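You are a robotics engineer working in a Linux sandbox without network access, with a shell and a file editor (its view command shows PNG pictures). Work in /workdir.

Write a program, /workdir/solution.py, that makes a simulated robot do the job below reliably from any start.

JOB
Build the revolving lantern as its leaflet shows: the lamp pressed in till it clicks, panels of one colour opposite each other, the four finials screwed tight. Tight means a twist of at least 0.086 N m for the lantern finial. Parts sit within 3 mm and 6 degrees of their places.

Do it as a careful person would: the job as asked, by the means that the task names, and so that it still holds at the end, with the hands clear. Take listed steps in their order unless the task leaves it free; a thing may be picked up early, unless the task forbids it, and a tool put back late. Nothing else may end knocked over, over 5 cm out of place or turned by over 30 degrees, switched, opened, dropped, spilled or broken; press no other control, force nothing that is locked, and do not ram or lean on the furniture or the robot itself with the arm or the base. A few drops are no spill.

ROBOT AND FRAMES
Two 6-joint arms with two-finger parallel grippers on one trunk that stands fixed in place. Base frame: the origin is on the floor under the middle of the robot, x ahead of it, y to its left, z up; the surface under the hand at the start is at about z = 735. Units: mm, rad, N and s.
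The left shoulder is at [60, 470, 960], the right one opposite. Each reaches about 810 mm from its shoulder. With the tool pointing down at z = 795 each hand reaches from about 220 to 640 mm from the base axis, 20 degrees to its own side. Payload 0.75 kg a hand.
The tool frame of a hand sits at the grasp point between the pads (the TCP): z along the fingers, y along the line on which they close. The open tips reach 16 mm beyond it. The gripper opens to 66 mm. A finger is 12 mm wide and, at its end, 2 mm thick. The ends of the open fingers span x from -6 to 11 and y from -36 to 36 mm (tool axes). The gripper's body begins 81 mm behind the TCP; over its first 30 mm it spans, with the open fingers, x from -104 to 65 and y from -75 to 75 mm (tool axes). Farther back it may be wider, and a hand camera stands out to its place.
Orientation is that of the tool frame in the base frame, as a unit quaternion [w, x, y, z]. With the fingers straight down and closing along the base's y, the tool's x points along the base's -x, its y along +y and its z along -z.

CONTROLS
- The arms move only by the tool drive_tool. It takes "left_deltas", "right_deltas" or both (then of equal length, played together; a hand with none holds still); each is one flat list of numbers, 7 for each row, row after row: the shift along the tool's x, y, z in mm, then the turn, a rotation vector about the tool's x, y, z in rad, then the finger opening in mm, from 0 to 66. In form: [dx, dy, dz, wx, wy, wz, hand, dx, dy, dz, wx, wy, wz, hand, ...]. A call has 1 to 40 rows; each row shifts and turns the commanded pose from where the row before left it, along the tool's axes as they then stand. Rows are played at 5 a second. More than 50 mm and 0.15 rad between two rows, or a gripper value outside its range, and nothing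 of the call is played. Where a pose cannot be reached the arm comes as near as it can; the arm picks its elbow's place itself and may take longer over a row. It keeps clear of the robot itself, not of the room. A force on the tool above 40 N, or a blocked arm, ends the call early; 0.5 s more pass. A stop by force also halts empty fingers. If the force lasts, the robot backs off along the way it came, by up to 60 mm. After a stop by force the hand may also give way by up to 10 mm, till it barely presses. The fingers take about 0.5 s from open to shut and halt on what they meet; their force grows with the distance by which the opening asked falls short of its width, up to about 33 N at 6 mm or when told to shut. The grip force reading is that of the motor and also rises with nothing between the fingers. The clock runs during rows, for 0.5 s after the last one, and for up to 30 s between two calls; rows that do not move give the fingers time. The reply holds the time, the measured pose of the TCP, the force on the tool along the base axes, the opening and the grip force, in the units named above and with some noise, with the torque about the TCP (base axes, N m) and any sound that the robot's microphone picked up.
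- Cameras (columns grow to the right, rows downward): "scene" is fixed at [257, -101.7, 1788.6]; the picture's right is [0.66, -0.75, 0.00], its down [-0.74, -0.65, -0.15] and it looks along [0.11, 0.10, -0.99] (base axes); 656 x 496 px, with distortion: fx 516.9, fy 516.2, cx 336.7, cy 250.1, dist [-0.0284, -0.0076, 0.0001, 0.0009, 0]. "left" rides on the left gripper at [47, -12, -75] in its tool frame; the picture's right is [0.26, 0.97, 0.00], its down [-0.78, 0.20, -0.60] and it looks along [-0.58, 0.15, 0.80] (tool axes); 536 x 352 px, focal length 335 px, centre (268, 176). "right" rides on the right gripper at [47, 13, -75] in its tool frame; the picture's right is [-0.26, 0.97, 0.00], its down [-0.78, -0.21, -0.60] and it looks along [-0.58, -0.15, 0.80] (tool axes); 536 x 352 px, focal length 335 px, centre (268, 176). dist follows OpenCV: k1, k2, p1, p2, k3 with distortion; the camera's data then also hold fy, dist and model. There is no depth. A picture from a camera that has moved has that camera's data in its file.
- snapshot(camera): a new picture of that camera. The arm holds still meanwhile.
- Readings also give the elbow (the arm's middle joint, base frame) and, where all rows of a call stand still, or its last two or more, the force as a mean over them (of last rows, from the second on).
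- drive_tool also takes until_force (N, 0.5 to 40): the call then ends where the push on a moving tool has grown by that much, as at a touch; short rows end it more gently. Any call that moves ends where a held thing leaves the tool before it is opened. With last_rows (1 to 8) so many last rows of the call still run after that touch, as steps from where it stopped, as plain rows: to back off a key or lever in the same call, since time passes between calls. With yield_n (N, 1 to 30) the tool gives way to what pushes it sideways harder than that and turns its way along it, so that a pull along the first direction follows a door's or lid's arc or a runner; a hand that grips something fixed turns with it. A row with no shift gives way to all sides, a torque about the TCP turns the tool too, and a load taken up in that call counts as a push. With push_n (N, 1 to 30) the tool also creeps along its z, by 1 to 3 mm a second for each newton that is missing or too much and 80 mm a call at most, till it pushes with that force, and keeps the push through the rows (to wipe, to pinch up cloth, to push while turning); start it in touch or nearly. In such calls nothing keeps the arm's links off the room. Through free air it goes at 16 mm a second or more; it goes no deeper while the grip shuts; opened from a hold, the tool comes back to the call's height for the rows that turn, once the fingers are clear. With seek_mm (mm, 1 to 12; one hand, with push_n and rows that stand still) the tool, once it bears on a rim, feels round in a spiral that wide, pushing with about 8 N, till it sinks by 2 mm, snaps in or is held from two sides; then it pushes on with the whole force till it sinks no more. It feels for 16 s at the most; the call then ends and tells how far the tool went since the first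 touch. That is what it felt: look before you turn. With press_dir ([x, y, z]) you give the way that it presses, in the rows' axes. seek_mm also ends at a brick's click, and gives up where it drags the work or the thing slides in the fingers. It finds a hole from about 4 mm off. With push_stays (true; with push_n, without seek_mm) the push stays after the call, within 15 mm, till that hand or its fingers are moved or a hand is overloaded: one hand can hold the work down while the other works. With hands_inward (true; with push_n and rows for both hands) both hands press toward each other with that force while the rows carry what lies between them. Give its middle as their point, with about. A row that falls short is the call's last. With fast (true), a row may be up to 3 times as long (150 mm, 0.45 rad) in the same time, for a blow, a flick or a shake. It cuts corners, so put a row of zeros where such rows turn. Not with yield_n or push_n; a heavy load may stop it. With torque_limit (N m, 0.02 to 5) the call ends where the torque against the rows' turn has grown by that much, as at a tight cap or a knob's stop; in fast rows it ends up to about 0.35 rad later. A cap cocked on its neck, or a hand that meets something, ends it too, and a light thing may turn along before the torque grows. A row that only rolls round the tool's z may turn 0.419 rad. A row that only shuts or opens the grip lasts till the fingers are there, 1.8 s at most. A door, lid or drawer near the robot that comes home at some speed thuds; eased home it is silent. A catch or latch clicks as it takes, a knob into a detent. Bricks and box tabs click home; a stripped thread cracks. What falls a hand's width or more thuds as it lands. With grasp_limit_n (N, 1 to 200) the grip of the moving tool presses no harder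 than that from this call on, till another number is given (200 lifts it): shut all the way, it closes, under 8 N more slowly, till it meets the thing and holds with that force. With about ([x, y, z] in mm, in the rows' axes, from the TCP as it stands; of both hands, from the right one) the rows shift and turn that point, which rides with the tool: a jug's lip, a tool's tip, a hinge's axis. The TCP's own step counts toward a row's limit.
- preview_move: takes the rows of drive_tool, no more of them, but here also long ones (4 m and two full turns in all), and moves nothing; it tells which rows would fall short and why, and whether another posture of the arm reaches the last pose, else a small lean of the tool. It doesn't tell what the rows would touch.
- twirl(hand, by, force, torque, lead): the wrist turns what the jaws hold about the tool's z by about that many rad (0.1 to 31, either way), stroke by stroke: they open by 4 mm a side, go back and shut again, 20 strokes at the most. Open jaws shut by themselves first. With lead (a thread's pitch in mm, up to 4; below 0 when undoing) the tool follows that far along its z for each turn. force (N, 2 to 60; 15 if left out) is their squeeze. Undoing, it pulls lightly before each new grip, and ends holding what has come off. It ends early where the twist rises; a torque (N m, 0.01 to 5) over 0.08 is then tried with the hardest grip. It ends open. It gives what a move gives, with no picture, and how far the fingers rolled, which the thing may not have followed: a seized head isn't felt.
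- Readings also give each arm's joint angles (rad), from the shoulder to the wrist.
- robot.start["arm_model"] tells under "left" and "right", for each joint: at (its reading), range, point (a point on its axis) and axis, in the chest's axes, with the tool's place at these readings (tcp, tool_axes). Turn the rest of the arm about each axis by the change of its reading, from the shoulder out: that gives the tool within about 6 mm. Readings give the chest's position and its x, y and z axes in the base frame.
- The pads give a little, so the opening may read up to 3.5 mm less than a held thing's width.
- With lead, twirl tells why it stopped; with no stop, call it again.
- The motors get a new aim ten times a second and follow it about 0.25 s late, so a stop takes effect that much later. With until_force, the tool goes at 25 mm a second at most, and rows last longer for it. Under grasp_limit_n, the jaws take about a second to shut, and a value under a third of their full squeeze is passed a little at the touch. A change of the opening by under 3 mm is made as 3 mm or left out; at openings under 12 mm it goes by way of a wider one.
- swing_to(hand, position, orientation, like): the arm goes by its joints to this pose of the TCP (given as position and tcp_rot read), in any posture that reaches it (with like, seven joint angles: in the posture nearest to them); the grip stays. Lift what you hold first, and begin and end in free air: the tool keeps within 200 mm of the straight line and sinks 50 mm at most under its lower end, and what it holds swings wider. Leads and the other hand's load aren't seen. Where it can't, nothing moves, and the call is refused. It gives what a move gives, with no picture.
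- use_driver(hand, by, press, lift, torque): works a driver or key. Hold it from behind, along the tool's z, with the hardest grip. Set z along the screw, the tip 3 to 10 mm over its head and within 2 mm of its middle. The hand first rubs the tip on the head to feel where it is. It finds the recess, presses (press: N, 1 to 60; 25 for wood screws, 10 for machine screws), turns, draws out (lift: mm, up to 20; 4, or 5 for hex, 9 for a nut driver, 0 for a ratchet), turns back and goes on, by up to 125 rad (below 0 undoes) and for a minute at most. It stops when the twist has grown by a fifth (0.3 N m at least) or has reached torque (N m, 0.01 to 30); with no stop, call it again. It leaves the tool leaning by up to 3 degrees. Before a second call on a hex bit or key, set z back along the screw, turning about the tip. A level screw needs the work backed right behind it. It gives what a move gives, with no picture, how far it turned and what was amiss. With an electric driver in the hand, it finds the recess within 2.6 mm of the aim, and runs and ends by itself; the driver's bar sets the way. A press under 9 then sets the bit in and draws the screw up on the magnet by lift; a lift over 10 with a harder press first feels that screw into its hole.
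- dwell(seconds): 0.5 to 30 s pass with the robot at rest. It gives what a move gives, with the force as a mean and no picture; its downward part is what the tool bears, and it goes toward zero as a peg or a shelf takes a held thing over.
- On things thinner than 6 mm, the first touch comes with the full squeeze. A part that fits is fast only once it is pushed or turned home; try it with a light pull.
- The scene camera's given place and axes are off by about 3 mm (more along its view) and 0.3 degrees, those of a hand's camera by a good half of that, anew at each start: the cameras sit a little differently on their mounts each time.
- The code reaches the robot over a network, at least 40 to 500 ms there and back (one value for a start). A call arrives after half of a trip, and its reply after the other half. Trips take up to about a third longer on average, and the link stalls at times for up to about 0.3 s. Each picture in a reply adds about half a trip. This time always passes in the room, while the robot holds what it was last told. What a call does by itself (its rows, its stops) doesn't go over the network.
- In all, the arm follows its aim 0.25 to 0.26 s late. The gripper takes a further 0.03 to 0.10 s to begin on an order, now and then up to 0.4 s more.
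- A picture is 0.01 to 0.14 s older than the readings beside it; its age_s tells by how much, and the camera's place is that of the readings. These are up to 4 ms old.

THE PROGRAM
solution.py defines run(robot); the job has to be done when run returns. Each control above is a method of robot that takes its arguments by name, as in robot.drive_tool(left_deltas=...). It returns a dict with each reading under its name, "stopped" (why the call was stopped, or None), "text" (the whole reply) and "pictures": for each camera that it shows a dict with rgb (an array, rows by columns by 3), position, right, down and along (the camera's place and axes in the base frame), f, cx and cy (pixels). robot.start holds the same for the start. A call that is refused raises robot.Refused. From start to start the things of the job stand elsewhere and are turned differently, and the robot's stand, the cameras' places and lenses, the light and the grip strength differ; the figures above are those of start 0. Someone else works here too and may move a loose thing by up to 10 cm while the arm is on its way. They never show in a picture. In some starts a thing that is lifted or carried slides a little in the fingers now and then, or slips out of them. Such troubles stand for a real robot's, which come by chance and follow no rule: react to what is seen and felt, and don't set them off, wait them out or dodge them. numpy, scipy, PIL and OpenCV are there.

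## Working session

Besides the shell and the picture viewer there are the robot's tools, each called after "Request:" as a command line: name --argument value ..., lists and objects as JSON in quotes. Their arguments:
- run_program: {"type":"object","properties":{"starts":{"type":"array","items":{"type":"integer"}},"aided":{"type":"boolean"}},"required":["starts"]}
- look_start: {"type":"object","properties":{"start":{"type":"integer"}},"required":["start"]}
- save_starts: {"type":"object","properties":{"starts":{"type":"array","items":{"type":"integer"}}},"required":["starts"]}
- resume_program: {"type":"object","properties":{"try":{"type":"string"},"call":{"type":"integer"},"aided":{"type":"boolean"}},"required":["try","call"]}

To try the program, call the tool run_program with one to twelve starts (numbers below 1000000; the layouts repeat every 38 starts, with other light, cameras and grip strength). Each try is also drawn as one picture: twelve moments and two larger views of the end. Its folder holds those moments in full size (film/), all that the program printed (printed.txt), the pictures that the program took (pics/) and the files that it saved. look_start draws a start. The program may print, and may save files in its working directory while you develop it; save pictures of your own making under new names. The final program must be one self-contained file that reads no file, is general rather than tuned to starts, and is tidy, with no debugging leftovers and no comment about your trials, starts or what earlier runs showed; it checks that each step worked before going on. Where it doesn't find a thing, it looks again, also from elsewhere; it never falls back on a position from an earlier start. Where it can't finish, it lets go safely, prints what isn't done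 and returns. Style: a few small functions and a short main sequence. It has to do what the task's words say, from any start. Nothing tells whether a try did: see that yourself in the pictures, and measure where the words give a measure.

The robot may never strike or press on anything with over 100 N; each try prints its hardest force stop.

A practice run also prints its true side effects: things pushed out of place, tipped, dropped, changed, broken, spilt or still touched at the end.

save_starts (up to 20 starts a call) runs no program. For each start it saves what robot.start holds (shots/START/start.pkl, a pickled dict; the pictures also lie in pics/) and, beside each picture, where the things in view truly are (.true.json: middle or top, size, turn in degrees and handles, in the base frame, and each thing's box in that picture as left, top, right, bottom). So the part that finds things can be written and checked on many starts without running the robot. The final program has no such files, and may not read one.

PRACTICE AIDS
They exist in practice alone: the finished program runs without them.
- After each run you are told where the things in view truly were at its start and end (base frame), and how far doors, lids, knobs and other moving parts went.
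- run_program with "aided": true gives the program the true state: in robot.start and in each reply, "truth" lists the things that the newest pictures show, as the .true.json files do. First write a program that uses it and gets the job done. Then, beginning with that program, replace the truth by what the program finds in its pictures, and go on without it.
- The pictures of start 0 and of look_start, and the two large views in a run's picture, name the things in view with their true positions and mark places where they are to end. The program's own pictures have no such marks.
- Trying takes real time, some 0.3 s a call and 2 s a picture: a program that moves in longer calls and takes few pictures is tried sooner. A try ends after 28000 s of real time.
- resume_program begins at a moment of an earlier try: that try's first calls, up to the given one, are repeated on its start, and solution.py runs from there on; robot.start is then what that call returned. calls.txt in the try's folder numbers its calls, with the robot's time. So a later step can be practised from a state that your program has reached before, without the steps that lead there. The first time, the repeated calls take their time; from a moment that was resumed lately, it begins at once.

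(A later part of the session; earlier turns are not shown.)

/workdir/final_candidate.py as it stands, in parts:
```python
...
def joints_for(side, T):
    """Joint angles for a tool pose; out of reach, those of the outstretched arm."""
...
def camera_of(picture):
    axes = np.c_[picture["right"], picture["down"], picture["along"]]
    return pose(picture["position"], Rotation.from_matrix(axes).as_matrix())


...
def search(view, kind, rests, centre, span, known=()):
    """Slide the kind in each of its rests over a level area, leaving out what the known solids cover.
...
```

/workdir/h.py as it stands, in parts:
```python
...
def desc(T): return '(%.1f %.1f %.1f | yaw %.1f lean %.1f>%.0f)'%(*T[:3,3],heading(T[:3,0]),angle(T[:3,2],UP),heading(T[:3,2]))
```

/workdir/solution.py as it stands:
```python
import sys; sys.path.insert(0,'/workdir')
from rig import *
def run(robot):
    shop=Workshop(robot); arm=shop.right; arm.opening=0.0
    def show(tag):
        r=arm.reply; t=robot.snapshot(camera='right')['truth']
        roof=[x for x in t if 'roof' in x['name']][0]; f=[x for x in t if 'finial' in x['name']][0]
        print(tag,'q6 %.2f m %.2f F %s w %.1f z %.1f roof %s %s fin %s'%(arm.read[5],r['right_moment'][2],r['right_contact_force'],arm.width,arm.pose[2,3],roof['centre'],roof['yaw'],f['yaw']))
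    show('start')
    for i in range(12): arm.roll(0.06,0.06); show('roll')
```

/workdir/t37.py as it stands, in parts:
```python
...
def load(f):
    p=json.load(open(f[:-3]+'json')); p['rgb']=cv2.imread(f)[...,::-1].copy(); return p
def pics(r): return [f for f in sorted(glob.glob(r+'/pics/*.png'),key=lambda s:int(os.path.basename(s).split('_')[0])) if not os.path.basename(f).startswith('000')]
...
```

```bash
cd /workdir && ls runs/039_start93 && cat runs/039_start93/printed.txt && grep -n -i "stop" runs/039_start93/calls.txt | head -20; head -5 runs/039_start93/calls.txt; cat cl.py mp.py mc.py rig.py build.py h.py ed.py
```

```text
calls.txt
film
film.png
pics
printed.txt
solution.py
trouble: the right arm was stopped: stopped in row 2 (right hand): the force on the tool passed its limit at 65 N (the readings are from after the stop); the commanded pose is now the measured one
the lantern is built
1 3.4 s drive_tool
2 7.2 s drive_tool
3 7.6 s snapshot
4 17.5 s drive_tool
5 17.9 s snapshot
"""calls between pictures: python cl.py RUN i j"""
import sys,glob
L=[l.split() for l in open(glob.glob('/workdir/runs/'+sys.argv[1])[0]+'/calls.txt')]; k=2; out=[]; t=0
for l in L:
    if l[3]=='snapshot': k+=1
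    if int(sys.argv[2])<=k<int(sys.argv[3]): out.append('[%d:pic%d]'%(int(l[0]),k) if l[3]=='snapshot' else '%.1f'%(float(l[1])-t))
    t=float(l[1])
print(' '.join(out))
"""montage of a run's pictures: python mp.py RUN from to [cols] [camera]"""
import glob,os,sys
from PIL import Image, ImageDraw
r=glob.glob('/workdir/runs/'+sys.argv[1])[0]; cols=int(sys.argv[4]) if len(sys.argv)>4 else 5; cam=sys.argv[5] if len(sys.argv)>5 else ''
p=sorted(glob.glob(r+'/pics/*.png'),key=lambda s:int(os.path.basename(s).split('_')[0]))
p=[(i,f) for i,f in enumerate(p)][int(sys.argv[2]):int(sys.argv[3]) or None]; p=[x for x in p if cam in x[1]]
W=1500//cols; H=W*352//536
M=Image.new('RGB',(W*cols,H*((len(p)+cols-1)//cols)))
for k,(i,f) in enumerate(p):
    im=Image.open(f).convert('RGB').point(lambda v:255*(v/255)**.8).resize((W,H)); ImageDraw.Draw(im).text((2,2),'%d %s'%(i,os.path.basename(f)[:-4]),fill=(0,255,255))
    M.paste(im,(W*(k%cols),H*(k//cols)))
M.save('/workdir/m.png'); print(len(p),M.size)
"""crops: python mc.py RUN i,j,k x y w h [scale]"""
import glob,os,sys
from PIL import Image, ImageDraw
r=glob.glob('/workdir/runs/'+sys.argv[1])[0]; x,y,w,h=map(int,sys.argv[3:7]); s=float(sys.argv[7]) if len(sys.argv)>7 else 2
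p=sorted(glob.glob(r+'/pics/*.png'),key=lambda s:int(os.path.basename(s).split('_')[0])); idx=list(eval(sys.argv[2]))
W,H=int(w*s),int(h*s); cols=min(len(idx),1500//W)
M=Image.new('RGB',(W*cols,H*((len(idx)+cols-1)//cols)))
for k,i in enumerate(idx):
    im=Image.open(p[i]).convert('RGB').crop((x,y,x+w,y+h)).point(lambda v:255*(v/255)**.65).resize((W,H),Image.BICUBIC); ImageDraw.Draw(im).text((2,2),'%d %s'%(i,os.path.basename(p[i])[:-4]),fill=(0,255,255))
    M.paste(im,(W*(k%cols),H*(k//cols)))
M.save('/workdir/m.png')
"""dev harness: logging robot, state save/restore"""
import sys; sys.path.insert(0,'/workdir')
import h
from h import *
class Log:
    def __init__(s,robot): s.r=robot; s.start=robot.start; s.Refused=robot.Refused; s.n=0; s.t=robot.start.get('time_s',0); s.npic=0; s.truth=None
    def __getattr__(s,name):
        def call(**k):
            r=getattr(s.r,name)(**k); s.n+=1; s.t=r.get('time_s',s.t)
            if r.get('truth'): s.truth=r['truth']
            extra={a:b for a,b in r.items() if not a.startswith(('left','right','chest')) and a not in('text','pictures','time_s','truth','stops so far') and not a.startswith('stopped in') and b}
            if extra: say('  >>',name,extra)
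            open('replies.txt','a').write('#%d %s %s\n%s\n'%(s.n,name,{a:(b if 'deltas' not in a else len(b)//7) for a,b in k.items()},r['text']))
            return r
        return call
LOG=None; VIEWS=[]
def say(*a): print('[%d %.0fs]'%(LOG.n,LOG.t),*a,file=open('log.txt','a'))
_vi=View.__init__
def _init(self,picture,camera,hand=()):
    _vi(self,picture,camera,hand); self.picture=picture; self.no=LOG.n if LOG else 0
View.__init__=_init
def pack(shop): return dict(n=LOG.n,newest=shop.things.index(shop.newest) if shop.newest else None,things=[(t.kind.name,t.pose,{k:v for k,v in vars(t).items() if k not in('kind','pose')}) for t in shop.things],bench=None if shop.bench is None else shop.bench.pose,shift=shop.scene_shift,fix=shop.side_fix,
    arms=[dict(offsets=a.offsets,mount=a.mount,opening=a.opening,held=shop.things.index(a.held) if a.held else None,grip=a.grip,aim=a.aim,read=a.read,width=a.width) for a in shop.arms])
KINDS={k.name:k for k in (BASE,ROOF,DRUM,LAMP,FINIAL,POST,PANEL,BENCH,RACKS)}
def unpack(shop,d):
    shop.things=[Thing(KINDS[n],T) for n,T,_ in d['things']]; shop.bench=Thing(BENCH,d['bench']); shop.scene_shift=d['shift']; shop.side_fix=d.get('fix',np.eye(4))
    for t,e in zip(shop.things,d['things']): vars(t).update(e[2])
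    if d.get('newest') is not None: shop.newest=shop.things[d['newest']]
    for a,e in zip(shop.arms,d['arms']): vars(a).update(e); a.held=None if e['held'] is None else shop.things[e['held']]
def save(shop,tag): pickle.dump(pack(shop),open('state_%s.pkl'%tag,'wb')); say('SAVED',tag)
SHOP=[None]
h.NOTE=lambda *a: say('NOTE',*[x*[1,1,1,57.3,57.3,57.3] if np.shape(x)==(6,) else x for x in a],SHOP[0].right.reply['right_contact_force'])
def keep(view,tag,things=(),around=()):
    if LOG is None: return
    os.makedirs('v',exist_ok=True); name='v/%04d_%s'%(view.no,tag)
    pickle.dump(dict(picture={k:v for k,v in view.picture.items() if k!='rgb'},png=cv2.imencode('.jpg',view.picture['rgb'],[1,97,cv2.IMWRITE_JPEG_SAMPLING_FACTOR,cv2.IMWRITE_JPEG_SAMPLING_FACTOR_444])[1],camera=view.camera,hand=[(round(2*np.abs(s.corners[:,1]).min()-1),T) for s,T in view.hand],state=pack(SHOP[0]),things=[(t.kind.name,t.pose) for t in things]),open(name+'.pkl','wb'))
class R0: start=pickle.load(open('/workdir/shots/0/start.pkl','rb'))
def loadview(f):
    d=pickle.load(open(f,'rb')); d['picture']['rgb']=cv2.imdecode(d['png'],1)
    v=View(d['picture'],d['camera'],[(finger_shape(w),T) for w,T in d['hand']])
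    for s,T in v.hand: v.blind|=v.covered(moved(T,fingers(d['hand'][0][0],root=box(27,(4,32),(-46,-50)))),2)
    shop=Workshop(R0)
    if d['state']['bench'] is not None: unpack(shop,d['state'])
    things=[Thing(frame_of(shop)[0].kind if n=='lantern' else KINDS[n],T) for n,T in d['things']]
    return v,shop,things
_refine=h.refine
def refine_(views,free,around=(),*a,**k):
    before=[t.pose for t,_,_ in free]; r=_refine(views,free,around,*a,**k)
    if LOG and sys._getframe(1).f_code.co_name!='best_fit':
        for v in views: keep(v,free[0][0].kind.name.replace(' ',''),[t for t,_,_ in free],around)
        say('  fit v%s'%[v.no for v in views],'; '.join('%s %.2f %s d%s'%(t.kind.name,q,desc(t.pose),(inv(F)[:3,:3]@(t.heart-apply(b,t.kind.heart))).round(1)) for (t,F,_),q,b in zip(free,r[0],before)))
    return r
h.refine=refine_
_bf=h.best_fit
def bf(view,thing,frame,slack,around=(),starts=None):
    f,T=_bf(view,thing,frame,slack,around,starts)
    if LOG and 'measure' not in (sys._getframe(1).f_code.co_name,sys._getframe(2).f_code.co_name): keep(view,'b'+thing.kind.name,[Thing(thing.kind,T)]); say('  fit v%d %s %.2f %s d%s'%(view.no,thing.kind.name,f,desc(T),(apply(T,thing.kind.heart)-thing.heart).round(1)))
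    return f,T
h.best_fit=bf
_search=h.search
def search_(view,kind,*a,**k):
    r=_search(view,kind,*a,**k)
    if LOG:
        say('  search v%d'%view.no,kind.name,' '.join('%.2f'%s for s,_ in r[:4]),desc(r[0][1]))
        if r[0][0]<.55 or view.size[0]>600: keep(view,'s'+kind.name,[Thing(kind,r[0][1])])
    return r
h.search=search_
def begin(robot,state=None,n=0):
    global LOG
    LOG=Log(robot); LOG.n=n; shop=Workshop(LOG); SHOP[0]=shop
    if state: unpack(shop,pickle.load(open(glob.glob('/workdir/runs/%03d_*/state_%s.pkl'%state)[0],'rb')))
    return shop
def of(shop,kind): return [t for t in shop.things if t.kind is kind]

import functools,traceback
def brief(x):
    if isinstance(x,Thing): return x.kind.name+str(x.heart.round(0))
    if isinstance(x,Arm): return x.side
    if isinstance(x,Grasp): return 'G(%s %s tilt%.0f w%.0f)'%(x.arm.side,x.tool[:3,3].round(1),angle(x.tool[:3,2],-UP),x.width)
    if isinstance(x,np.ndarray) and x.shape==(4,4): return desc(x)
    if isinstance(x,(tuple,list)) and len(x)>=3: return '..'
    if isinstance(x,(tuple,list)): return '('+', '.join(map(brief,x))+')'
    if isinstance(x,Workshop): return ''
    return str(x)[:60]
def trace(*names):
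    for name in names:
        def w(f,name=name):
            @functools.wraps(f)
            def g(*a,**k):
                say('>',name,*map(brief,a),*['%s=%s'%(n,brief(v)) for n,v in k.items()]); t0=time.process_time()
                try: r=f(*a,**k)
                except Trouble as e: say('!',name,e); raise
                say('<',name,brief(r),*['%s w%.1f f%.0f'%(x.side,x.width,x.reply[x.side+'_gripper_force']) for x in a if isinstance(x,Arm)],'cpu%.0f'%(time.process_time()-t0)); return r
            return g
        setattr(h,name,w(getattr(h,name)))

def drive(robot,resume=None,until=99):
    """resume=(run,start,step index)"""
    global LOG
    shop=begin(robot); k=0
    if resume:
        d=pickle.load(open('/workdir/runs/%03d_start%d/state_%d.pkl'%resume,'rb')); unpack(shop,d); LOG.n=d['n']; k=resume[2]
    trace('pick','next_move','plan_base_move','plan_passing')
    f=h.fit_arms
    def fa(*a):
        r=f(*a); FA[:]=[desc(r[0]),r[1].round(1)]; return r
    h.fit_arms=fa
    try:
        while k<min(until,len(STEPS)):
            say('=== STEP',k,STEPS[k][0],'cpu',round(time.process_time()))
            ok=attempt(shop,STEPS[k][1])
            if k==0: say('cal',*FA,[np.degrees(a.offsets).round(1) for a in shop.arms],[(t.kind.name,t.heart.round()) for t in shop.things[8:]])
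            if not ok: say('FAILED',STEPS[k][0]); break
            k+=1; save(shop,k)
        if until>50: leave(shop); say('DONE' if k>=len(STEPS) else 'LEFT')
    except Exception:
        say('CRASH',traceback.format_exc())
FA=[]
"""python build.py [dev]  -> solution.py (self-contained, or the dev stub)"""
import glob,re,sys,ast
if len(sys.argv)>1:
    open('/workdir/solution.py','w').write("import sys; sys.path.insert(0,'/workdir')\nfrom rig import *\ndef run(robot): drive(robot%s)\n"%(''.join(','+a for a in sys.argv[2:])))
else:
    s=''.join(open(f).read() for f in sorted(glob.glob('/workdir/src/*.py')))
    s=''.join(l for l in s.splitlines(True) if not l.lstrip().startswith('NOTE('))
    ast.parse(s); open('/workdir/solution.py','w').write(s); open('/workdir/final_candidate.py','w').write(s)
    print(len(s.splitlines()),'lines; longest',max(map(len,s.splitlines())))
import sys,pickle,glob,json,time,os
sys.path.insert(0,'/workdir')
for _f in sorted(glob.glob('/workdir/src/*.py')): exec(compile(open(_f).read(),_f,'exec'))
def NOTE(*a): pass
np.set_printoptions(precision=2,suppress=True,linewidth=170)
from mont import mont
def draw(view,things,s=2,gamma=.8,roi=None,around=(),col=(0,255,0),blind=False):
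    im=(view.layers['light'][...,::-1]/255.)**(2*gamma)*255
    if blind: im[view.blind]*=[1.8,1,1]
    im=cv2.resize(im.clip(0,255).astype(np.uint8),None,fx=s,fy=s,interpolation=cv2.INTER_CUBIC)
    for t in things:
        i=showing(view,t,[o.body for o in things if o is not t]+list(around))
        if len(i):
          for u in view.project(apply(t.pose,t.kind.shape.points[i])):
            x,y=np.round((u+.5)*s-.5).astype(int); im[max(y,0):y+2,max(x,0):x+2]=col
    if roi: x,y,w,h=[int(a*s) for a in roi]; im=im[max(y,0):y+h,max(x,0):x+w]
    return im
def desc(T): return '(%.1f %.1f %.1f | yaw %.1f lean %.1f>%.0f)'%(*T[:3,3],heading(T[:3,0]),angle(T[:3,2],UP),heading(T[:3,2]))
def sub(p,*pairs):
    p='/workdir/'+p; s=open(p).read()
    for a,b in pairs:
        assert a in s,(p,a); s=s.replace(a,b)
    open(p,'w').write(s)
def cut(p,a,b,new):
    p='/workdir/'+p; s=open(p).read(); i=s.index(a); j=s.index(b,i) if b else len(s)
    open(p,'w').write(s[:i]+new+s[j:])
```

```bash
cd /workdir && ls runs/039_start93/pics | grep png | sort -n | awk '{printf "%d:%s ", NR-1, $1}' | head -c 6000; echo; wc -l runs/039_start93/calls.txt; python cl.py 039_start93 0 300 | head -c 9000
```

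```text
0:000_left.png 1:000_right.png 2:000_scene.png 3:004_scene.png 4:007_left.png 5:009_left.png 6:012_left.png 7:015_left.png 8:017_left.png 9:020_left.png 10:026_right.png 11:029_right.png 12:032_right.png 13:035_right.png 14:038_right.png 15:041_right.png 16:046_scene.png 17:049_right.png 18:052_right.png 19:061_right.png 20:068_right.png 21:070_right.png 22:073_right.png 23:083_right.png 24:090_right.png 25:093_right.png 26:095_right.png 27:102_right.png 28:110_right.png 29:112_right.png 30:114_right.png 31:121_right.png 32:128_right.png 33:130_right.png 34:139_right.png 35:146_right.png 36:148_right.png 37:151_right.png 38:153_right.png 39:163_right.png 40:169_right.png 41:172_right.png 42:174_right.png 43:176_right.png 44:186_right.png 45:192_right.png 46:195_right.png 47:197_right.png 48:205_right.png 49:211_left.png 50:214_right.png 51:220_right.png 52:222_right.png 53:230_right.png 54:236_right.png 55:238_right.png 56:247_right.png 57:253_right.png 58:256_left.png 59:258_right.png 60:260_right.png 61:268_right.png 62:269_left.png 63:271_right.png 64:272_left.png 65:275_right.png 66:276_left.png 67:284_right.png 68:286_right.png 69:288_right.png 70:296_right.png 71:297_left.png 72:299_right.png 73:300_left.png 74:304_right.png 75:305_left.png 76:311_right.png 77:313_left.png 78:325_right.png 79:327_right.png 80:336_right.png 81:337_left.png 82:339_right.png 83:340_left.png 84:344_right.png 85:345_left.png 86:350_right.png 87:352_left.png 88:363_right.png 89:365_right.png 90:376_right.png 91:377_left.png 92:380_right.png 93:381_left.png 94:385_right.png 95:386_left.png 96:391_right.png 97:393_left.png 98:407_right.png 99:409_right.png 100:418_right.png 101:419_left.png 102:421_right.png 103:422_left.png 104:424_right.png 105:425_left.png 106:430_right.png 107:432_left.png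 108:442_right.png 109:444_right.png 110:455_right.png 111:456_left.png 112:458_right.png 113:459_left.png 114:461_right.png 115:462_left.png 116:468_right.png 117:470_left.png 118:480_right.png 119:482_right.png 120:492_right.png 121:493_left.png 122:495_right.png 123:496_left.png 124:500_right.png 125:501_left.png 126:504_right.png 127:505_left.png 128:510_right.png 129:512_left.png 130:522_right.png 131:524_right.png 132:533_right.png 133:534_left.png 134:536_right.png 135:537_left.png 136:541_right.png 137:542_left.png 138:545_right.png 139:546_left.png 140:552_right.png 141:554_left.png 142:565_right.png 143:567_right.png 144:577_right.png 145:578_left.png 146:580_right.png 147:581_left.png 148:585_right.png 149:586_left.png 150:588_right.png 151:589_left.png 152:594_right.png 153:596_left.png 154:605_right.png 155:608_right.png 156:619_right.png 157:620_left.png 158:622_right.png 159:623_left.png 160:627_right.png 161:628_left.png 162:631_right.png 163:632_left.png 164:637_right.png 165:639_right.png 166:641_right.png 167:652_right.png 168:653_left.png 169:655_right.png 170:656_left.png 171:658_right.png 172:659_left.png 173:664_right.png 174:666_right.png 175:668_right.png 176:675_right.png 177:676_left.png 178:678_right.png 179:679_left.png 180:682_right.png 181:683_left.png 182:689_right.png 183:697_right.png 184:705_right.png 185:712_right.png 186:721_right.png 187:729_right.png 188:738_right.png 189:746_right.png 190:757_right.png 191:759_right.png 192:761_right.png 193:770_right.png 194:771_left.png 195:773_right.png 196:774_left.png 197:777_right.png 198:778_left.png 199:783_right.png 200:792_right.png 201:799_right.png 202:806_right.png 203:815_right.png 204:823_right.png 205:834_right.png 206:842_right.png 207:853_right.png 208:855_right.png 209:857_right.png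 210:865_right.png 211:866_left.png 212:868_right.png 213:869_left.png 214:871_right.png 215:872_left.png 216:878_right.png 217:884_right.png 218:891_right.png 219:900_right.png 220:908_right.png 221:917_right.png 222:926_right.png 223:935_right.png 224:946_right.png 225:948_right.png 226:950_right.png 227:961_right.png 228:962_left.png 229:964_right.png 230:965_left.png 231:967_right.png 232:968_left.png 233:973_right.png 234:981_right.png 235:990_right.png 236:999_right.png 237:1008_right.png 238:1017_right.png 239:1026_right.png 240:1033_right.png 241:1044_right.png 
981 runs/039_start93/calls.txt
3.4 3.8 [3:pic3] 9.9 [5:pic4] 2.1 [7:pic5] 2.8 [9:pic6] 5.5 [11:pic7] 2.9 [13:pic8] 3.3 [15:pic9] 6.0 9.0 1.9 [19:pic10] 6.4 [21:pic11] 5.2 [23:pic12] 4.8 [25:pic13] 5.2 [27:pic14] 6.5 [29:pic15] 7.6 1.1 1.1 [33:pic16] 22.1 [35:pic17] 6.0 [37:pic18] 1.5 1.9 1.1 1.6 1.9 6.8 [44:pic19] 1.6 1.5 1.5 1.7 5.7 [50:pic20] 5.9 [52:pic21] 5.9 [54:pic22] 1.6 1.7 1.2 1.1 1.1 1.5 1.9 2.8 [63:pic23] 1.8 1.6 1.5 1.6 5.4 [69:pic24] 3.2 [71:pic25] 5.6 [73:pic26] 1.6 1.8 1.6 2.2 8.5 [79:pic27] 1.7 1.6 1.5 1.5 7.6 [85:pic28] 4.7 [87:pic29] 5.6 [89:pic30] 1.5 1.8 1.5 1.9 3.3 [95:pic31] 1.7 1.5 1.6 1.5 1.8 [101:pic32] 3.3 [103:pic33] 1.5 1.8 1.1 1.1 1.5 2.0 5.8 [111:pic34] 1.7 1.4 1.5 1.5 5.7 [117:pic35] 4.5 [119:pic36] 5.6 [121:pic37] 6.1 [123:pic38] 1.6 1.7 1.1 1.1 1.2 1.5 1.9 6.2 [132:pic39] 1.7 1.5 1.6 1.5 2.3 [138:pic40] 3.3 [140:pic41] 4.6 [142:pic42] 3.3 [144:pic43] 1.6 1.7 1.1 1.1 1.1 2.1 2.0 6.6 [153:pic44] 1.8 1.5 1.6 1.5 2.0 [159:pic45] 5.2 [161:pic46] 6.3 [163:pic47] 1.8 1.7 1.1 1.1 1.4 2.0 3.6 [171:pic48] 2.2 1.7 6.3 5.2 [176:pic49] 6.5 [178:pic50] 1.6 1.6 1.5 1.5 2.9 [184:pic51] 6.3 [186:pic52] 1.6 1.7 1.1 1.6 1.9 4.6 [193:pic53] 1.7 1.5 1.8 1.5 1.6 [199:pic54] 4.2 [201:pic55] 1.6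 1.7 1.1 1.2 1.7 1.9 5.9 [209:pic56] 1.6 1.5 1.5 1.6 2.4 [215:pic57] 5.2 [217:pic58] 2.7 [219:pic59] 7.8 [221:pic60] 1.6 1.7 1.5 1.9 2.9 5.1 [228:pic61] [229:pic62] 2.2 [231:pic63] [232:pic64] 1.6 1.5 [235:pic65] [236:pic66] 1.6 1.4 1.4 1.5 1.2 1.5 1.8 [244:pic67] 4.3 [246:pic68] 2.4 [248:pic69] 1.5 1.9 2.3 2.0 4.3 1.4 [255:pic70] [256:pic71] 3.9 [258:pic72] [259:pic73] 1.7 1.1 1.5 [263:pic74] [264:pic75] 1.8 1.1 1.5 1.5 [269:pic76] 8.4 [271:pic77] 1.6 1.7 1.1 1.6 1.1 1.9 1.3 3.3 4.4 6.1 [282:pic78] 4.7 [284:pic79] 1.6 1.8 1.5 1.9 1.7 4.7 3.4 5.0 [293:pic80] [294:pic81] 2.4 [296:pic82] [297:pic83] 1.8 1.5 [300:pic84] [301:pic85] 1.9 1.1 1.5 1.6 [306:pic86] 8.2 [308:pic87] 1.6 1.9 1.5 1.1 2.0 1.3 3.8 4.2 6.0 [318:pic88] 4.6 [320:pic89] 1.6 1.7 1.1 1.1 1.6 1.4 1.6 4.7 1.5 6.5 [331:pic90] [332:pic91] 2.4 [334:pic92] [335:pic93] 1.8 1.1 1.7 [339:pic94] [340:pic95] 2.3 1.2 1.5 1.5 [345:pic96] 8.1 [347:pic97] 1.6 1.7 1.1 1.1 1.5 1.1 1.7 1.4 4.4 9.2 4.3 4.2 [360:pic98] 6.3 [362:pic99] 1.6 1.7 1.5 1.6 1.6 3.0 5.7 [370:pic100] [371:pic101] 2.4 [373:pic102] [374:pic103] 2.2 [376:pic104] [377:pic105] 2.0 1.1 1.7 1.5 [382:pic106] 7.4 [384:pic107] 1.5 1.7 1.5 1.3 1.7 1.3 8.8 4.0 [393:pic108] 8.7 [395:pic109] 1.6 1.8 1.1 1.1 1.2 1.5 1.5 1.5 6.0 3.8 [406:pic110] [407:pic111] 2.5 [409:pic112] [410:pic113] 2.6 [412:pic114] [413:pic115] 2.2 1.1 1.5 1.6 [418:pic116] 7.7 [420:pic117] 1.5 1.8 2.5 1.1 2.3 1.3 9.3 2.3 3.0 [430:pic118] 4.2 [432:pic119] 1.6 1.7 1.1 1.5 1.6 1.5 6.3 5.4 [441:pic120] [442:pic121] 2.5 [444:pic122] [445:pic123] 1.9 1.1 1.3 [449:pic124] [450:pic125] 1.8 1.5 [453:pic126] [454:pic127] 4.4 1.1 1.5 1.5 [459:pic128] 7.5 [461:pic129] 1.6 1.7 2.4 1.2 1.8 1.3 3.1 5.5 [470:pic130] 4.4 [472:pic131] 1.7 1.7 1.2 1.5 1.5 1.5 2.8 5.5 [481:pic132] [482:pic133] 2.4 [484:pic134] [485:pic135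] 2.1 1.2 1.3 [489:pic136] [490:pic137] 2.1 1.5 [493:pic138] [494:pic139] 4.3 1.2 1.5 1.5 [499:pic140] 7.6 [501:pic141] 1.6 1.7 2.4 1.1 2.0 1.3 3.7 9.1 2.7 3.6 [512:pic142] 4.3 [514:pic143] 1.5 1.8 1.1 1.5 1.5 1.6 3.1 5.8 [523:pic144] [524:pic145] 2.4 [526:pic146] [527:pic147] 1.9 1.1 1.3 [531:pic148] [532:pic149] 2.6 [534:pic150] [535:pic151] 4.3 1.2 1.6 1.6 [540:pic152] 8.2 [542:pic153] 1.6 1.8 2.4 1.1 2.0 1.3 3.4 3.3 [551:pic154] 4.4 [553:pic155] 1.6 1.7 1.1 1.1 1.2 1.5 1.5 1.5 3.5 5.1 [564:pic156] [565:pic157] 2.3 [567:pic158] [568:pic159] 1.8 1.1 1.3 [572:pic160] [573:pic161] 1.7 1.8 [576:pic162] [577:pic163] 4.2 1.1 1.6 1.5 [582:pic164] 3.2 [584:pic165] 5.6 [586:pic166] 1.6 1.8 1.2 1.2 1.1 1.5 2.0 3.3 1.7 [596:pic167] [597:pic168] 2.5 [599:pic169] [600:pic170] 2.4 [602:pic171] [603:pic172] 2.2 1.1 1.6 1.6 [608:pic173] 3.7 [610:pic174] 2.8 [612:pic175] 1.7 1.7 1.5 2.0 4.7 3.2 [619:pic176] [620:pic177] 2.8 [622:pic178] [623:pic179] 2.1 1.5 [626:pic180] [627:pic181] 2.0 3.9 1.9 3.4 [632:pic182] 1.4 1.2 1.6 1.1 3.3 1.4 3.3 [640:pic183] 1.4 1.2 1.5 1.1 4.1 1.3 3.4 [648:pic184] 1.4 1.5 1.1 4.2 1.3 3.3 [655:pic185] 1.4 1.1 1.2 1.5 1.1 4.9 1.4 3.3 [664:pic186] 1.3 1.5 1.2 4.5 1.3 3.4 [671:pic187] 1.4 1.1 1.6 1.2 15.8 2.5 1.3 3.3 [680:pic188] 1.4 1.5 1.1 14.6 2.5 1.3 3.3 [688:pic189] 1.3 1.5 1.1 6.5 1.6 1.6 1.5 1.3 1.3 [698:pic190] 4.2 [700:pic191] 2.9 [702:pic192] 1.6 1.7 1.3 1.2 1.5 1.9 4.3 1.8 [711:pic193] [712:pic194] 2.9 [714:pic195] [715:pic196] 2.1 1.5 [718:pic197] [719:pic198] 2.1 4.3 1.4 3.3 [724:pic199] 1.4 1.1 1.1 1.5 1.1 5.7 1.3 3.4 [733:pic200] 1.7 1.1 5.1 1.3 3.3 [739:pic201] 1.4 1.5 1.1 4.6 1.3 3.3 [746:pic202] 1.5 1.2 1.1 1.5 1.1 4.6 1.3 3.3 [755:pic203] 1.4 1.1 1.6 1.1 5.5 1.3 3.4 [763:pic204] 1.4 1.1 1.0 1.6 1.1 15.3 2.7 1.3 3.3 [773:pic205] 1.3 1.5 1.1 12.2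 2.4 1.4 3.3 [781:pic206] 1.4 1.1 1.5 1.1 6.2 1.6 1.6 1.5 1.3 1.3 [792:pic207] 5.7 [794:pic208] 3.5 [796:pic209] 1.6 1.7 1.5 2.0 4.9 4.8 4.6 [804:pic210] [805:pic211] 3.0 [807:pic212] [808:pic213] 2.7 [810:pic214] [811:pic215] 2.0 3.9 1.4 3.4 [816:pic216] 1.7 1.1 4.5 1.4 3.4 [822:pic217] 1.4 1.5 1.1 4.1 1.4 3.3 [829:pic218] 1.3 1.1 1.2 1.5 1.1 5.7 1.3 3.3 [838:pic219] 1.4 1.1 1.5 1.2 4.5 1.4 3.3 [846:pic220] 1.4 1.1 1.1 1.7 1.1 5.3 1.4 3.3 [855:pic221] 1.5 2.0 1.2 15.3 2.5 1.3 3.3 [863:pic222] 1.3 1.2 1.5 1.1 15.4 2.5 1.4 3.3 [872:pic223] 1.4 1.1 1.5 1.4 8.0 1.7 1.5 1.7 1.3 1.3 [883:pic224] 4.5 [885:pic225] 3.4 [887:pic226] 1.6 1.7 1.2 1.2 1.1 1.5 2.0 4.4 2.0 [897:pic227] [898:pic228] 3.0 [900:pic229] [901:pic230] 2.5 [903:pic231] [904:pic232] 2.0 3.9 1.3 3.3 [909:pic233] 1.5 1.1 1.5 1.2 5.3 1.4 3.4 [917:pic234] 1.4 1.3 1.1 1.5 1.2 5.3 1.3 3.3 [926:pic235] 1.4 1.1 1.2 1.5 1.2 3.3 1.3 3.3 [935:pic236] 1.4 1.2 1.1 1.5 1.1 5.7 1.4 3.4 [944:pic237] 1.5 1.1 1.5 1.2 3.3 1.4 3.3 [952:pic238] 1.3 1.1 1.6 1.1 12.6 2.5 1.3 3.3 [961:pic239] 1.8 1.1 12.5 2.5 1.4 3.3 [968:pic240] 1.4 1.1 1.5 1.1 6.3 1.7 1.5 1.5 1.4 1.3 [979:pic241] 5.7 3.7
```

View /workdir/runs/039_start93/film.png

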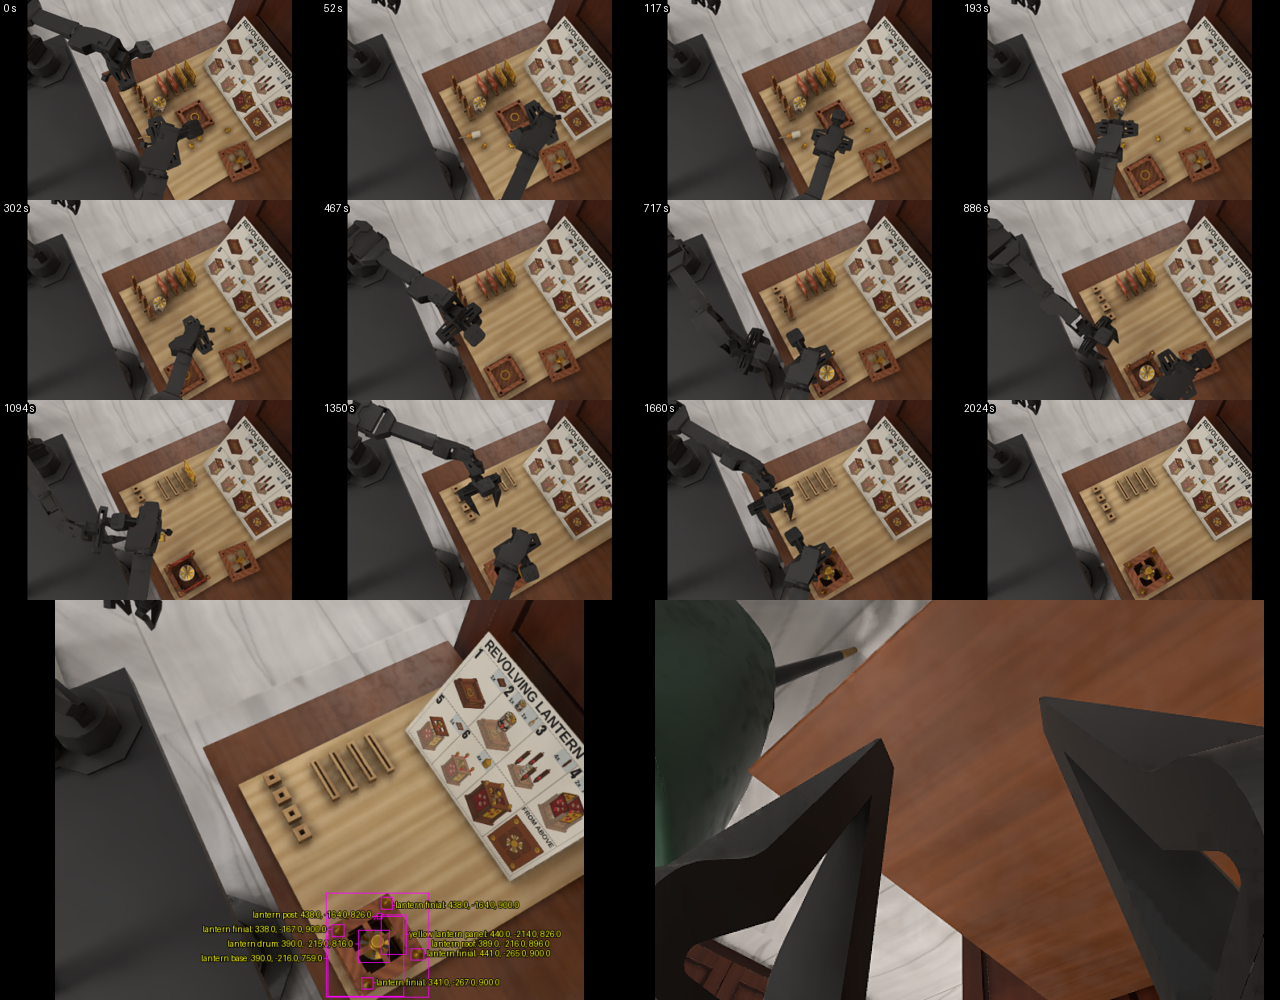

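```bash
cd /workdir && python mp.py 039_start93 45 54 3
```

```text
9 (1500, 984)
```

View /workdir/m.png

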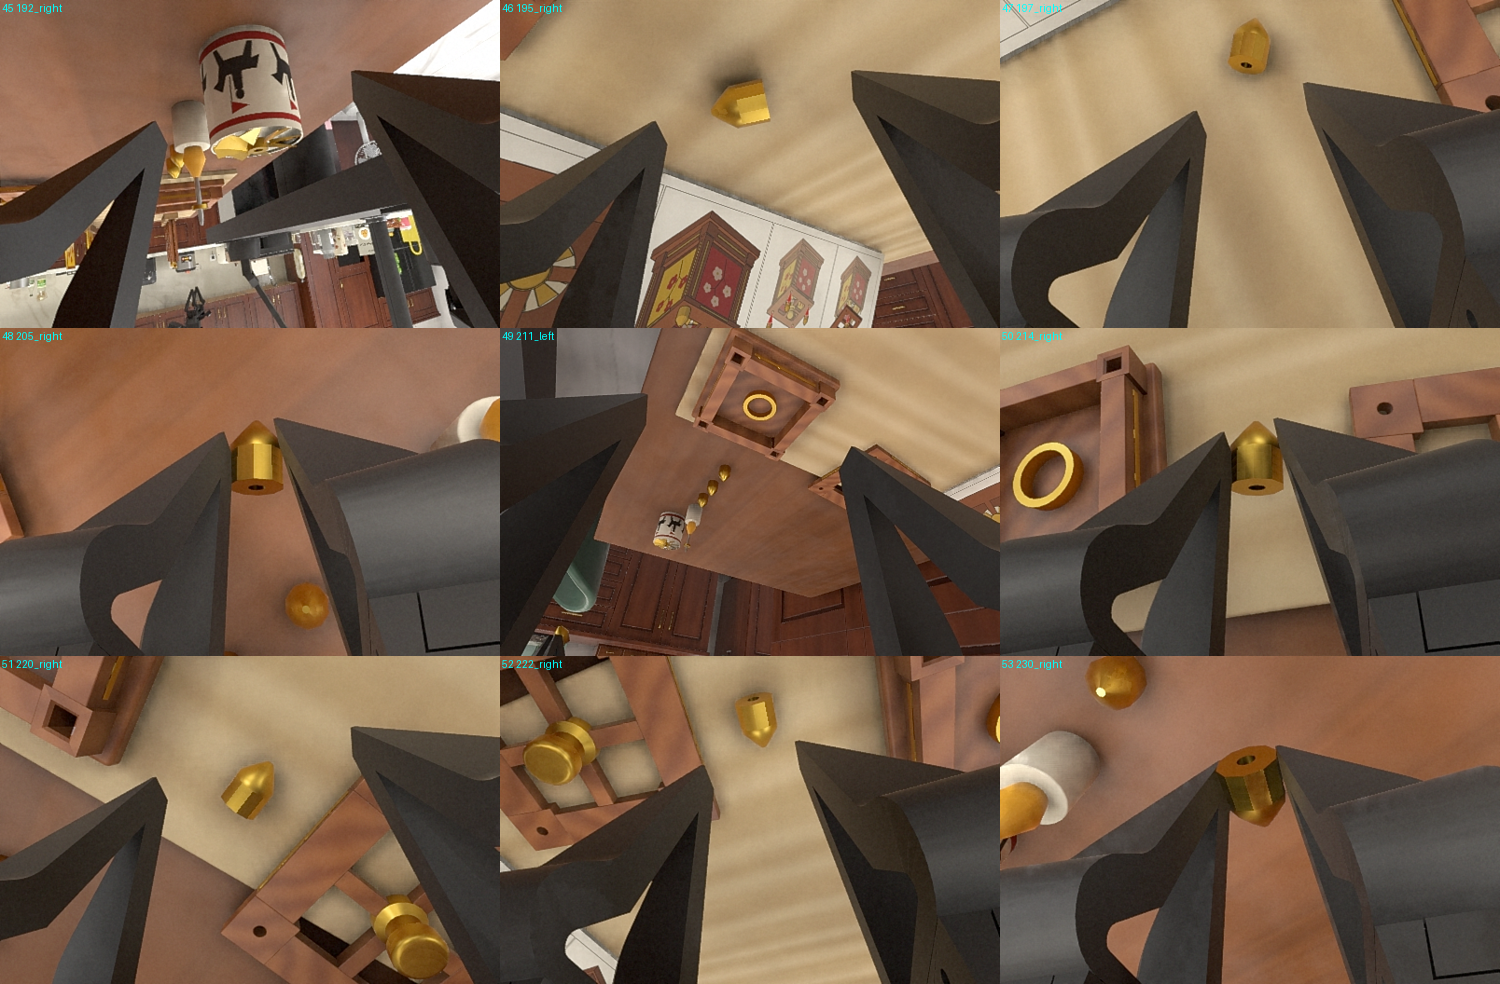

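```bash
cd /workdir && cat t37.py | head -40; cat runs/039_start93/pics/205_right.json; sed -n 168,180p runs/039_start93/calls.txt; ls runs/039_start93/pics | head -20
```

```text
from rig import *
import h,multiprocessing as mp
h.NOTE=lambda *a:None
def load(f):
    p=json.load(open(f[:-3]+'json')); p['rgb']=cv2.imread(f)[...,::-1].copy(); return p
def pics(r): return [f for f in sorted(glob.glob(r+'/pics/*.png'),key=lambda s:int(os.path.basename(s).split('_')[0])) if not os.path.basename(f).startswith('000')]
def job(a):
    r,first=a; P=pics(r)[first:first+13]; shop=Workshop(R0); out=[]
    class R:
        start=R0.start
        def snapshot(s,camera): f=P.pop(0); assert camera in f,(camera,f); return {'pictures':{camera:load(f)}}
    shop.robot=shop.left.robot=shop.right.robot=R()
    def sv():
        p=shop.robot.snapshot('scene')['pictures']['scene']; return View(p,camera_of(p))
    shop.scene_view=sv; h.find_racks_and_base(shop)
    base=shop.base; rough=base.pose; S=[]; fs=[]
    def r_(*a,**k):
        res=h_ref(*a,**k); fs.append(res[0][0]); return res
    h_ref=h.refine; h.refine=r_
    idx=[]
    for arm in shop.arms:
        arm.width=66
        for i in range(6):
            s=h.sight_base(shop,arm) if NEW else h.sight_base(arm,base); idx.append(len(S) if s else None)
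            if s: S.append(s); base.pose,m=h.fit_arms(shop,S,rough)
    h.refine=h_ref
    return '%s %2d '%(r[-7:],first)+' '.join('%.2f/%s'%(f,'  - ' if i is None else '%4.1f'%m[i]) for f,i in zip(fs,idx))
import inspect
NEW='shop' in inspect.signature(h.sight_base).parameters
if __name__=='__main__':
    cv2.setNumThreads(1)
    jobs=[(r,0) for r in sorted(glob.glob('runs/037_*'))]+[('runs/037_start45',k) for k in (13,26,39)]
    for l in mp.Pool(2).map(job,jobs,1): print(l)
{"position": [435.8, -413.0, 893.8], "right": [-0.4795, -0.8663, -0.1401], "down": [-0.8219, 0.4992, -0.2743], "along": [0.3075, -0.0163, -0.9514], "f": 334.9, "cx": 268.0, "cy": 176.0, "age_s": 0.095}168 392.6 s drive_tool
169 394.6 s drive_tool
170 398.2 s drive_tool
171 398.7 s snapshot
172 400.9 s drive_tool
173 402.6 s drive_tool
174 408.9 s drive_tool
175 414.1 s drive_tool
176 414.6 s snapshot
177 421.1 s drive_tool
178 421.5 s snapshot
179 423.1 s drive_tool
180 424.7 s drive_tool
000_left.json
000_left.png
000_right.json
000_right.png
000_scene.json
000_scene.png
004_scene.json
004_scene.png
007_left.json
007_left.png
009_left.json
009_left.png
012_left.json
012_left.png
015_left.json
015_left.png
017_left.json
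017_left.png
020_left.json
020_left.png
```

```bash
cd /workdir && cat > t41.py <<'E'
from t37 import *
P=pics('runs/039_start93')
for i in (46,47,48,50,51,52,53):
    p=load(P[i-3]); T=camera_of(p)@inv(MOUNT['right']); print(i,P[i-3][-14:],desc(T),np.round(joints_for('right',T),2))
E
python t41.py
```

```text
46 /195_right.png (621.2 -146.4 789.0 | yaw -110.7 lean 162.7>47) [ 0.49  1.12  0.63  0.11  1.1  -0.73]
47 /197_right.png (576.7 -94.5 809.6 | yaw 4.6 lean 123.7>-9) [ 0.85  0.97  1.16 -1.25  0.84 -1.44]
48 /205_right.png (468.4 -417.6 809.9 | yaw -15.0 lean 126.9>-23) [ 0.41  0.42  2.35 -2.04  0.71 -0.5 ]
50 /214_right.png (492.2 -250.2 793.5 | yaw 103.3 lean 128.2>99) [0.14 0.77 1.6  1.06 1.12 0.83]
51 /220_right.png (513.6 -244.7 792.7 | yaw 142.8 lean 164.8>152) [0.38 0.86 1.14 0.21 1.32 0.95]
52 /222_right.png (518.9 -251.9 830.0 | yaw -85.7 lean 173.9>-63) [ 0.49  0.68  1.32 -0.12  1.14 -1.11]
53 /230_right.png (473.3 -450.5 796.2 | yaw 160.4 lean 174.9>-86) [ 0.09  0.48  1.83 -0.12  0.84  0.51]
```

```bash
cd /workdir && python build.py
ls -d runs/03[23]_* | tr '\n' ' '; echo
for k in panel post finial lamp drum roof base; do echo -n "$k: "; grep -h "NOTE grip $k" runs/03[23]_*/log.txt | awk '{print $6}' | sort -n | awk '{a[NR]=$1} END{print NR, a[1],a[2],a[3],a[int(NR*.02)+1],a[int(NR*.05)+1],a[int(NR*.2)+1],a[int(NR*.5)+1],a[NR]}'; done
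grep -h "fit v\[" runs/033_*/log.txt | head -3
ls runs/033_start25/v | sed 's/^[0-9]*_//' | sort | uniq -c
```

```text
1942 lines; longest 120
runs/032_start21 runs/032_start22 runs/032_start24 runs/032_start26 runs/032_start32 runs/032_start37 runs/032_start50 runs/032_start51 runs/032_start53 runs/032_start54 runs/032_start55 runs/032_start57 runs/033_start23 runs/033_start25 runs/033_start27 runs/033_start28 runs/033_start29 runs/033_start30 runs/033_start31 runs/033_start33 runs/033_start59 runs/033_start70 runs/033_start89 runs/033_start95 
panel: 416 0.0 0.7 0.71 0.78 0.8 0.86 0.92 0.98
post: 363 0.0 0.0 0.0 0.0 0.61 0.73 0.81 0.96
finial: 551 0.2 0.27 0.28 0.58 0.64 0.73 0.8 0.92
lamp: 121 0.0 0.0 0.27 0.27 0.44 0.58 0.66 0.93
drum: 91 0.59 0.62 0.66 0.62 0.72 0.78 0.82 0.92
roof: 70 0.54 0.54 0.57 0.54 0.61 0.73 0.81 0.91
base: 23 0.65 0.67 0.69 0.65 0.67 0.73 0.78 0.83
[3 6s]   fit v[3] racks 0.78 (374.9 5.9 744.0 | yaw 2.0 lean 0.0>162) d[-1.5 -0.4  0. ]
[5 15s]   fit v[5] base 0.94 (553.8 -84.8 753.8 | yaw 0.1 lean 4.5>-137) d[-8.2  0.7  9.7]
[7 19s]   fit v[7] base 0.88 (538.9 -91.0 741.9 | yaw 3.0 lean 0.9>-20) d[ 0.2 -2.  -2.1]
     12 base.pkl
      4 bbase.pkl
      4 bdrum.pkl
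     69 bfinial.pkl
     11 blamp.pkl
      1 blantern.pkl
     16 bpanel.pkl
     16 bpost.pkl
      4 broof.pkl
      6 drum.pkl
     28 finial.pkl
     12 lamp.pkl
     32 panel.pkl
     24 post.pkl
      2 racks.pkl
      6 roof.pkl
      1 sbase.pkl
      1 sdrum.pkl
      5 sfinial.pkl
      6 slamp.pkl
      2 sracks.pkl
      1 sroof.pkl
```

```bash
cd /workdir && python mp.py 039_start58 163 172 3
```

```text
9 (1500, 984)
```

View /workdir/m.png

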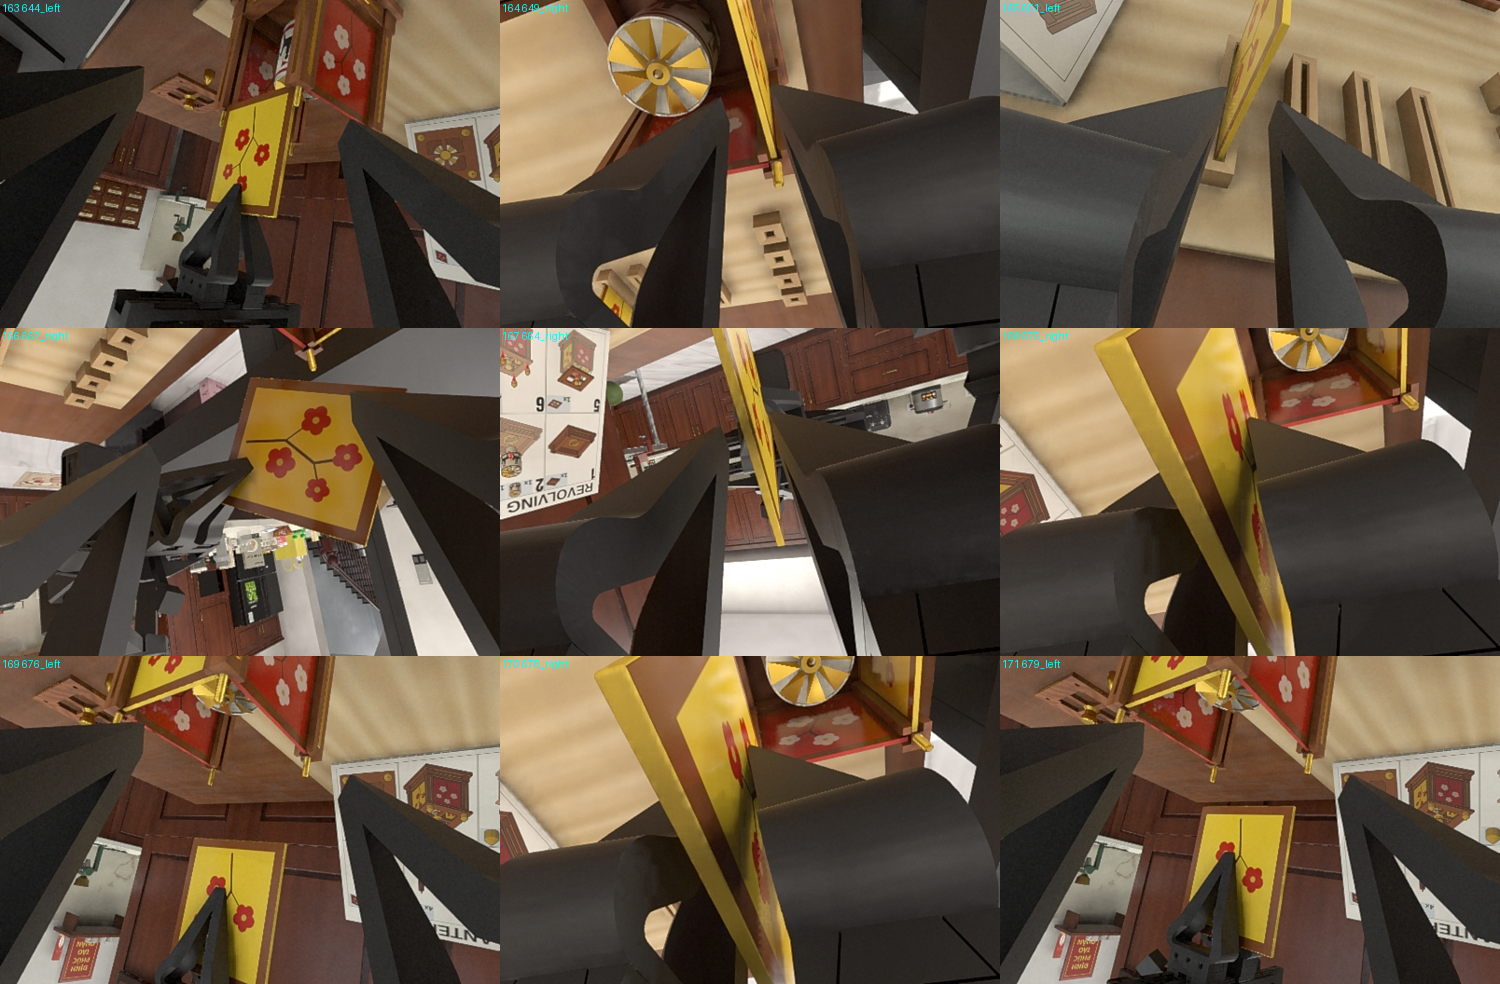

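```bash
cd /workdir && cat > t42.py <<'E'
import glob,re,collections,numpy as np
D=collections.defaultdict(list)
for f in sorted(glob.glob('runs/03[23]_*/log.txt')):
    seen={}
    for l in open(f):
        m=re.search(r'fit v\[(\d+), (\d+)\] (\w+) ([\d.]+) .*; lantern ([\d.]+)',l)
        if m:
            k=(m[1],m[3]); seen[k]=max(seen.get(k,(0,0)),(float(m[4]),float(m[5])))
        m=re.search(r'fit v(\d+) lantern ([\d.]+)',l)
        if m: D['find_lantern'].append((float(m[2]),f[5:16],m[1]))
    for (v,k),(a,b) in seen.items(): D[k].append((a,f[5:16],v)); D['lantern/'+k].append((b,f[5:16],v))
for k,v in sorted(D.items()):
    v.sort(); print(k,len(v),np.percentile([x[0] for x in v],[1,5,20,50]).round(2),v[:4])
E
python t42.py; grep -h "NOTE grip post" runs/033_*/log.txt | awk '{print $6}' | sort -n | head -30 | tr '\n' ' '
```

```text
drum 71 [0.67 0.7  0.74 0.77] [(0.64, '032_start24', '314'), (0.68, '032_start24', '317'), (0.69, '032_start24', '311'), (0.7, '032_start54', '282')]
find_lantern 49 [0.5  0.68 0.75 0.88] [(0.35, '032_start57', '1009'), (0.67, '032_start32', '514'), (0.67, '033_start27', '899'), (0.69, '032_start26', '922')]
finial 276 [0.48 0.52 0.57 0.62] [(0.45, '033_start95', '854'), (0.47, '033_start59', '777'), (0.48, '032_start22', '802'), (0.48, '032_start24', '869')]
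lamp 78 [0.39 0.51 0.57 0.62] [(0.25, '033_start25', '207'), (0.43, '032_start57', '919'), (0.47, '032_start54', '260'), (0.48, '032_start24', '290')]
lantern/drum 71 [0.62 0.7  0.75 0.8 ] [(0.61, '032_start54', '287'), (0.62, '032_start54', '282'), (0.65, '032_start24', '314'), (0.69, '032_start54', '279')]
lantern/finial 276 [0.52 0.56 0.7  0.79] [(0.18, '032_start37', '802'), (0.5, '032_start24', '779'), (0.51, '032_start24', '782'), (0.52, '032_start54', '753')]
lantern/lamp 78 [0.63 0.66 0.7  0.75] [(0.61, '032_start24', '290'), (0.64, '032_start24', '285'), (0.64, '033_start28', '226'), (0.65, '032_start54', '260')]
lantern/panel 332 [0.53 0.65 0.77 0.85] [(0.0, '032_start37', '677'), (0.0, '032_start53', '574'), (0.48, '032_start54', '559'), (0.52, '032_start54', '569')]
lantern/post 273 [0.   0.67 0.77 0.83] [(0.0, '032_start24', '389'), (0.0, '032_start50', '411'), (0.0, '033_start23', '399'), (0.0, '033_start25', '314')]
lantern/roof 57 [0.55 0.72 0.76 0.82] [(0.55, '032_start24', '668'), (0.55, '033_start95', '640'), (0.7, '032_start24', '671'), (0.72, '032_start54', '632')]
panel 332 [0.78 0.81 0.87 0.91] [(0.74, '032_start24', '501'), (0.75, '032_start24', '550'), (0.77, '032_start24', '547'), (0.78, '032_start54', '476')]
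post 273 [0.6  0.68 0.74 0.8 ] [(0.44, '033_start27', '437'), (0.58, '032_start24', '426'), (0.59, '032_start24', '389'), (0.6, '032_start24', '434')]
roof 57 [0.66 0.69 0.75 0.79] [(0.65, '032_start24', '671'), (0.67, '032_start54', '632'), (0.67, '032_start54', '635'), (0.69, '032_start24', '668')]
0.0 0.0 0.0 0.0 0.0 0.0 0.0 0.55 0.61 0.61 0.63 0.64 0.65 0.65 0.65 0.66 0.67 0.68 0.68 0.69 0.69 0.69 0.7 0.7 0.7 0.7 0.7 0.71 0.71 0.72 
```

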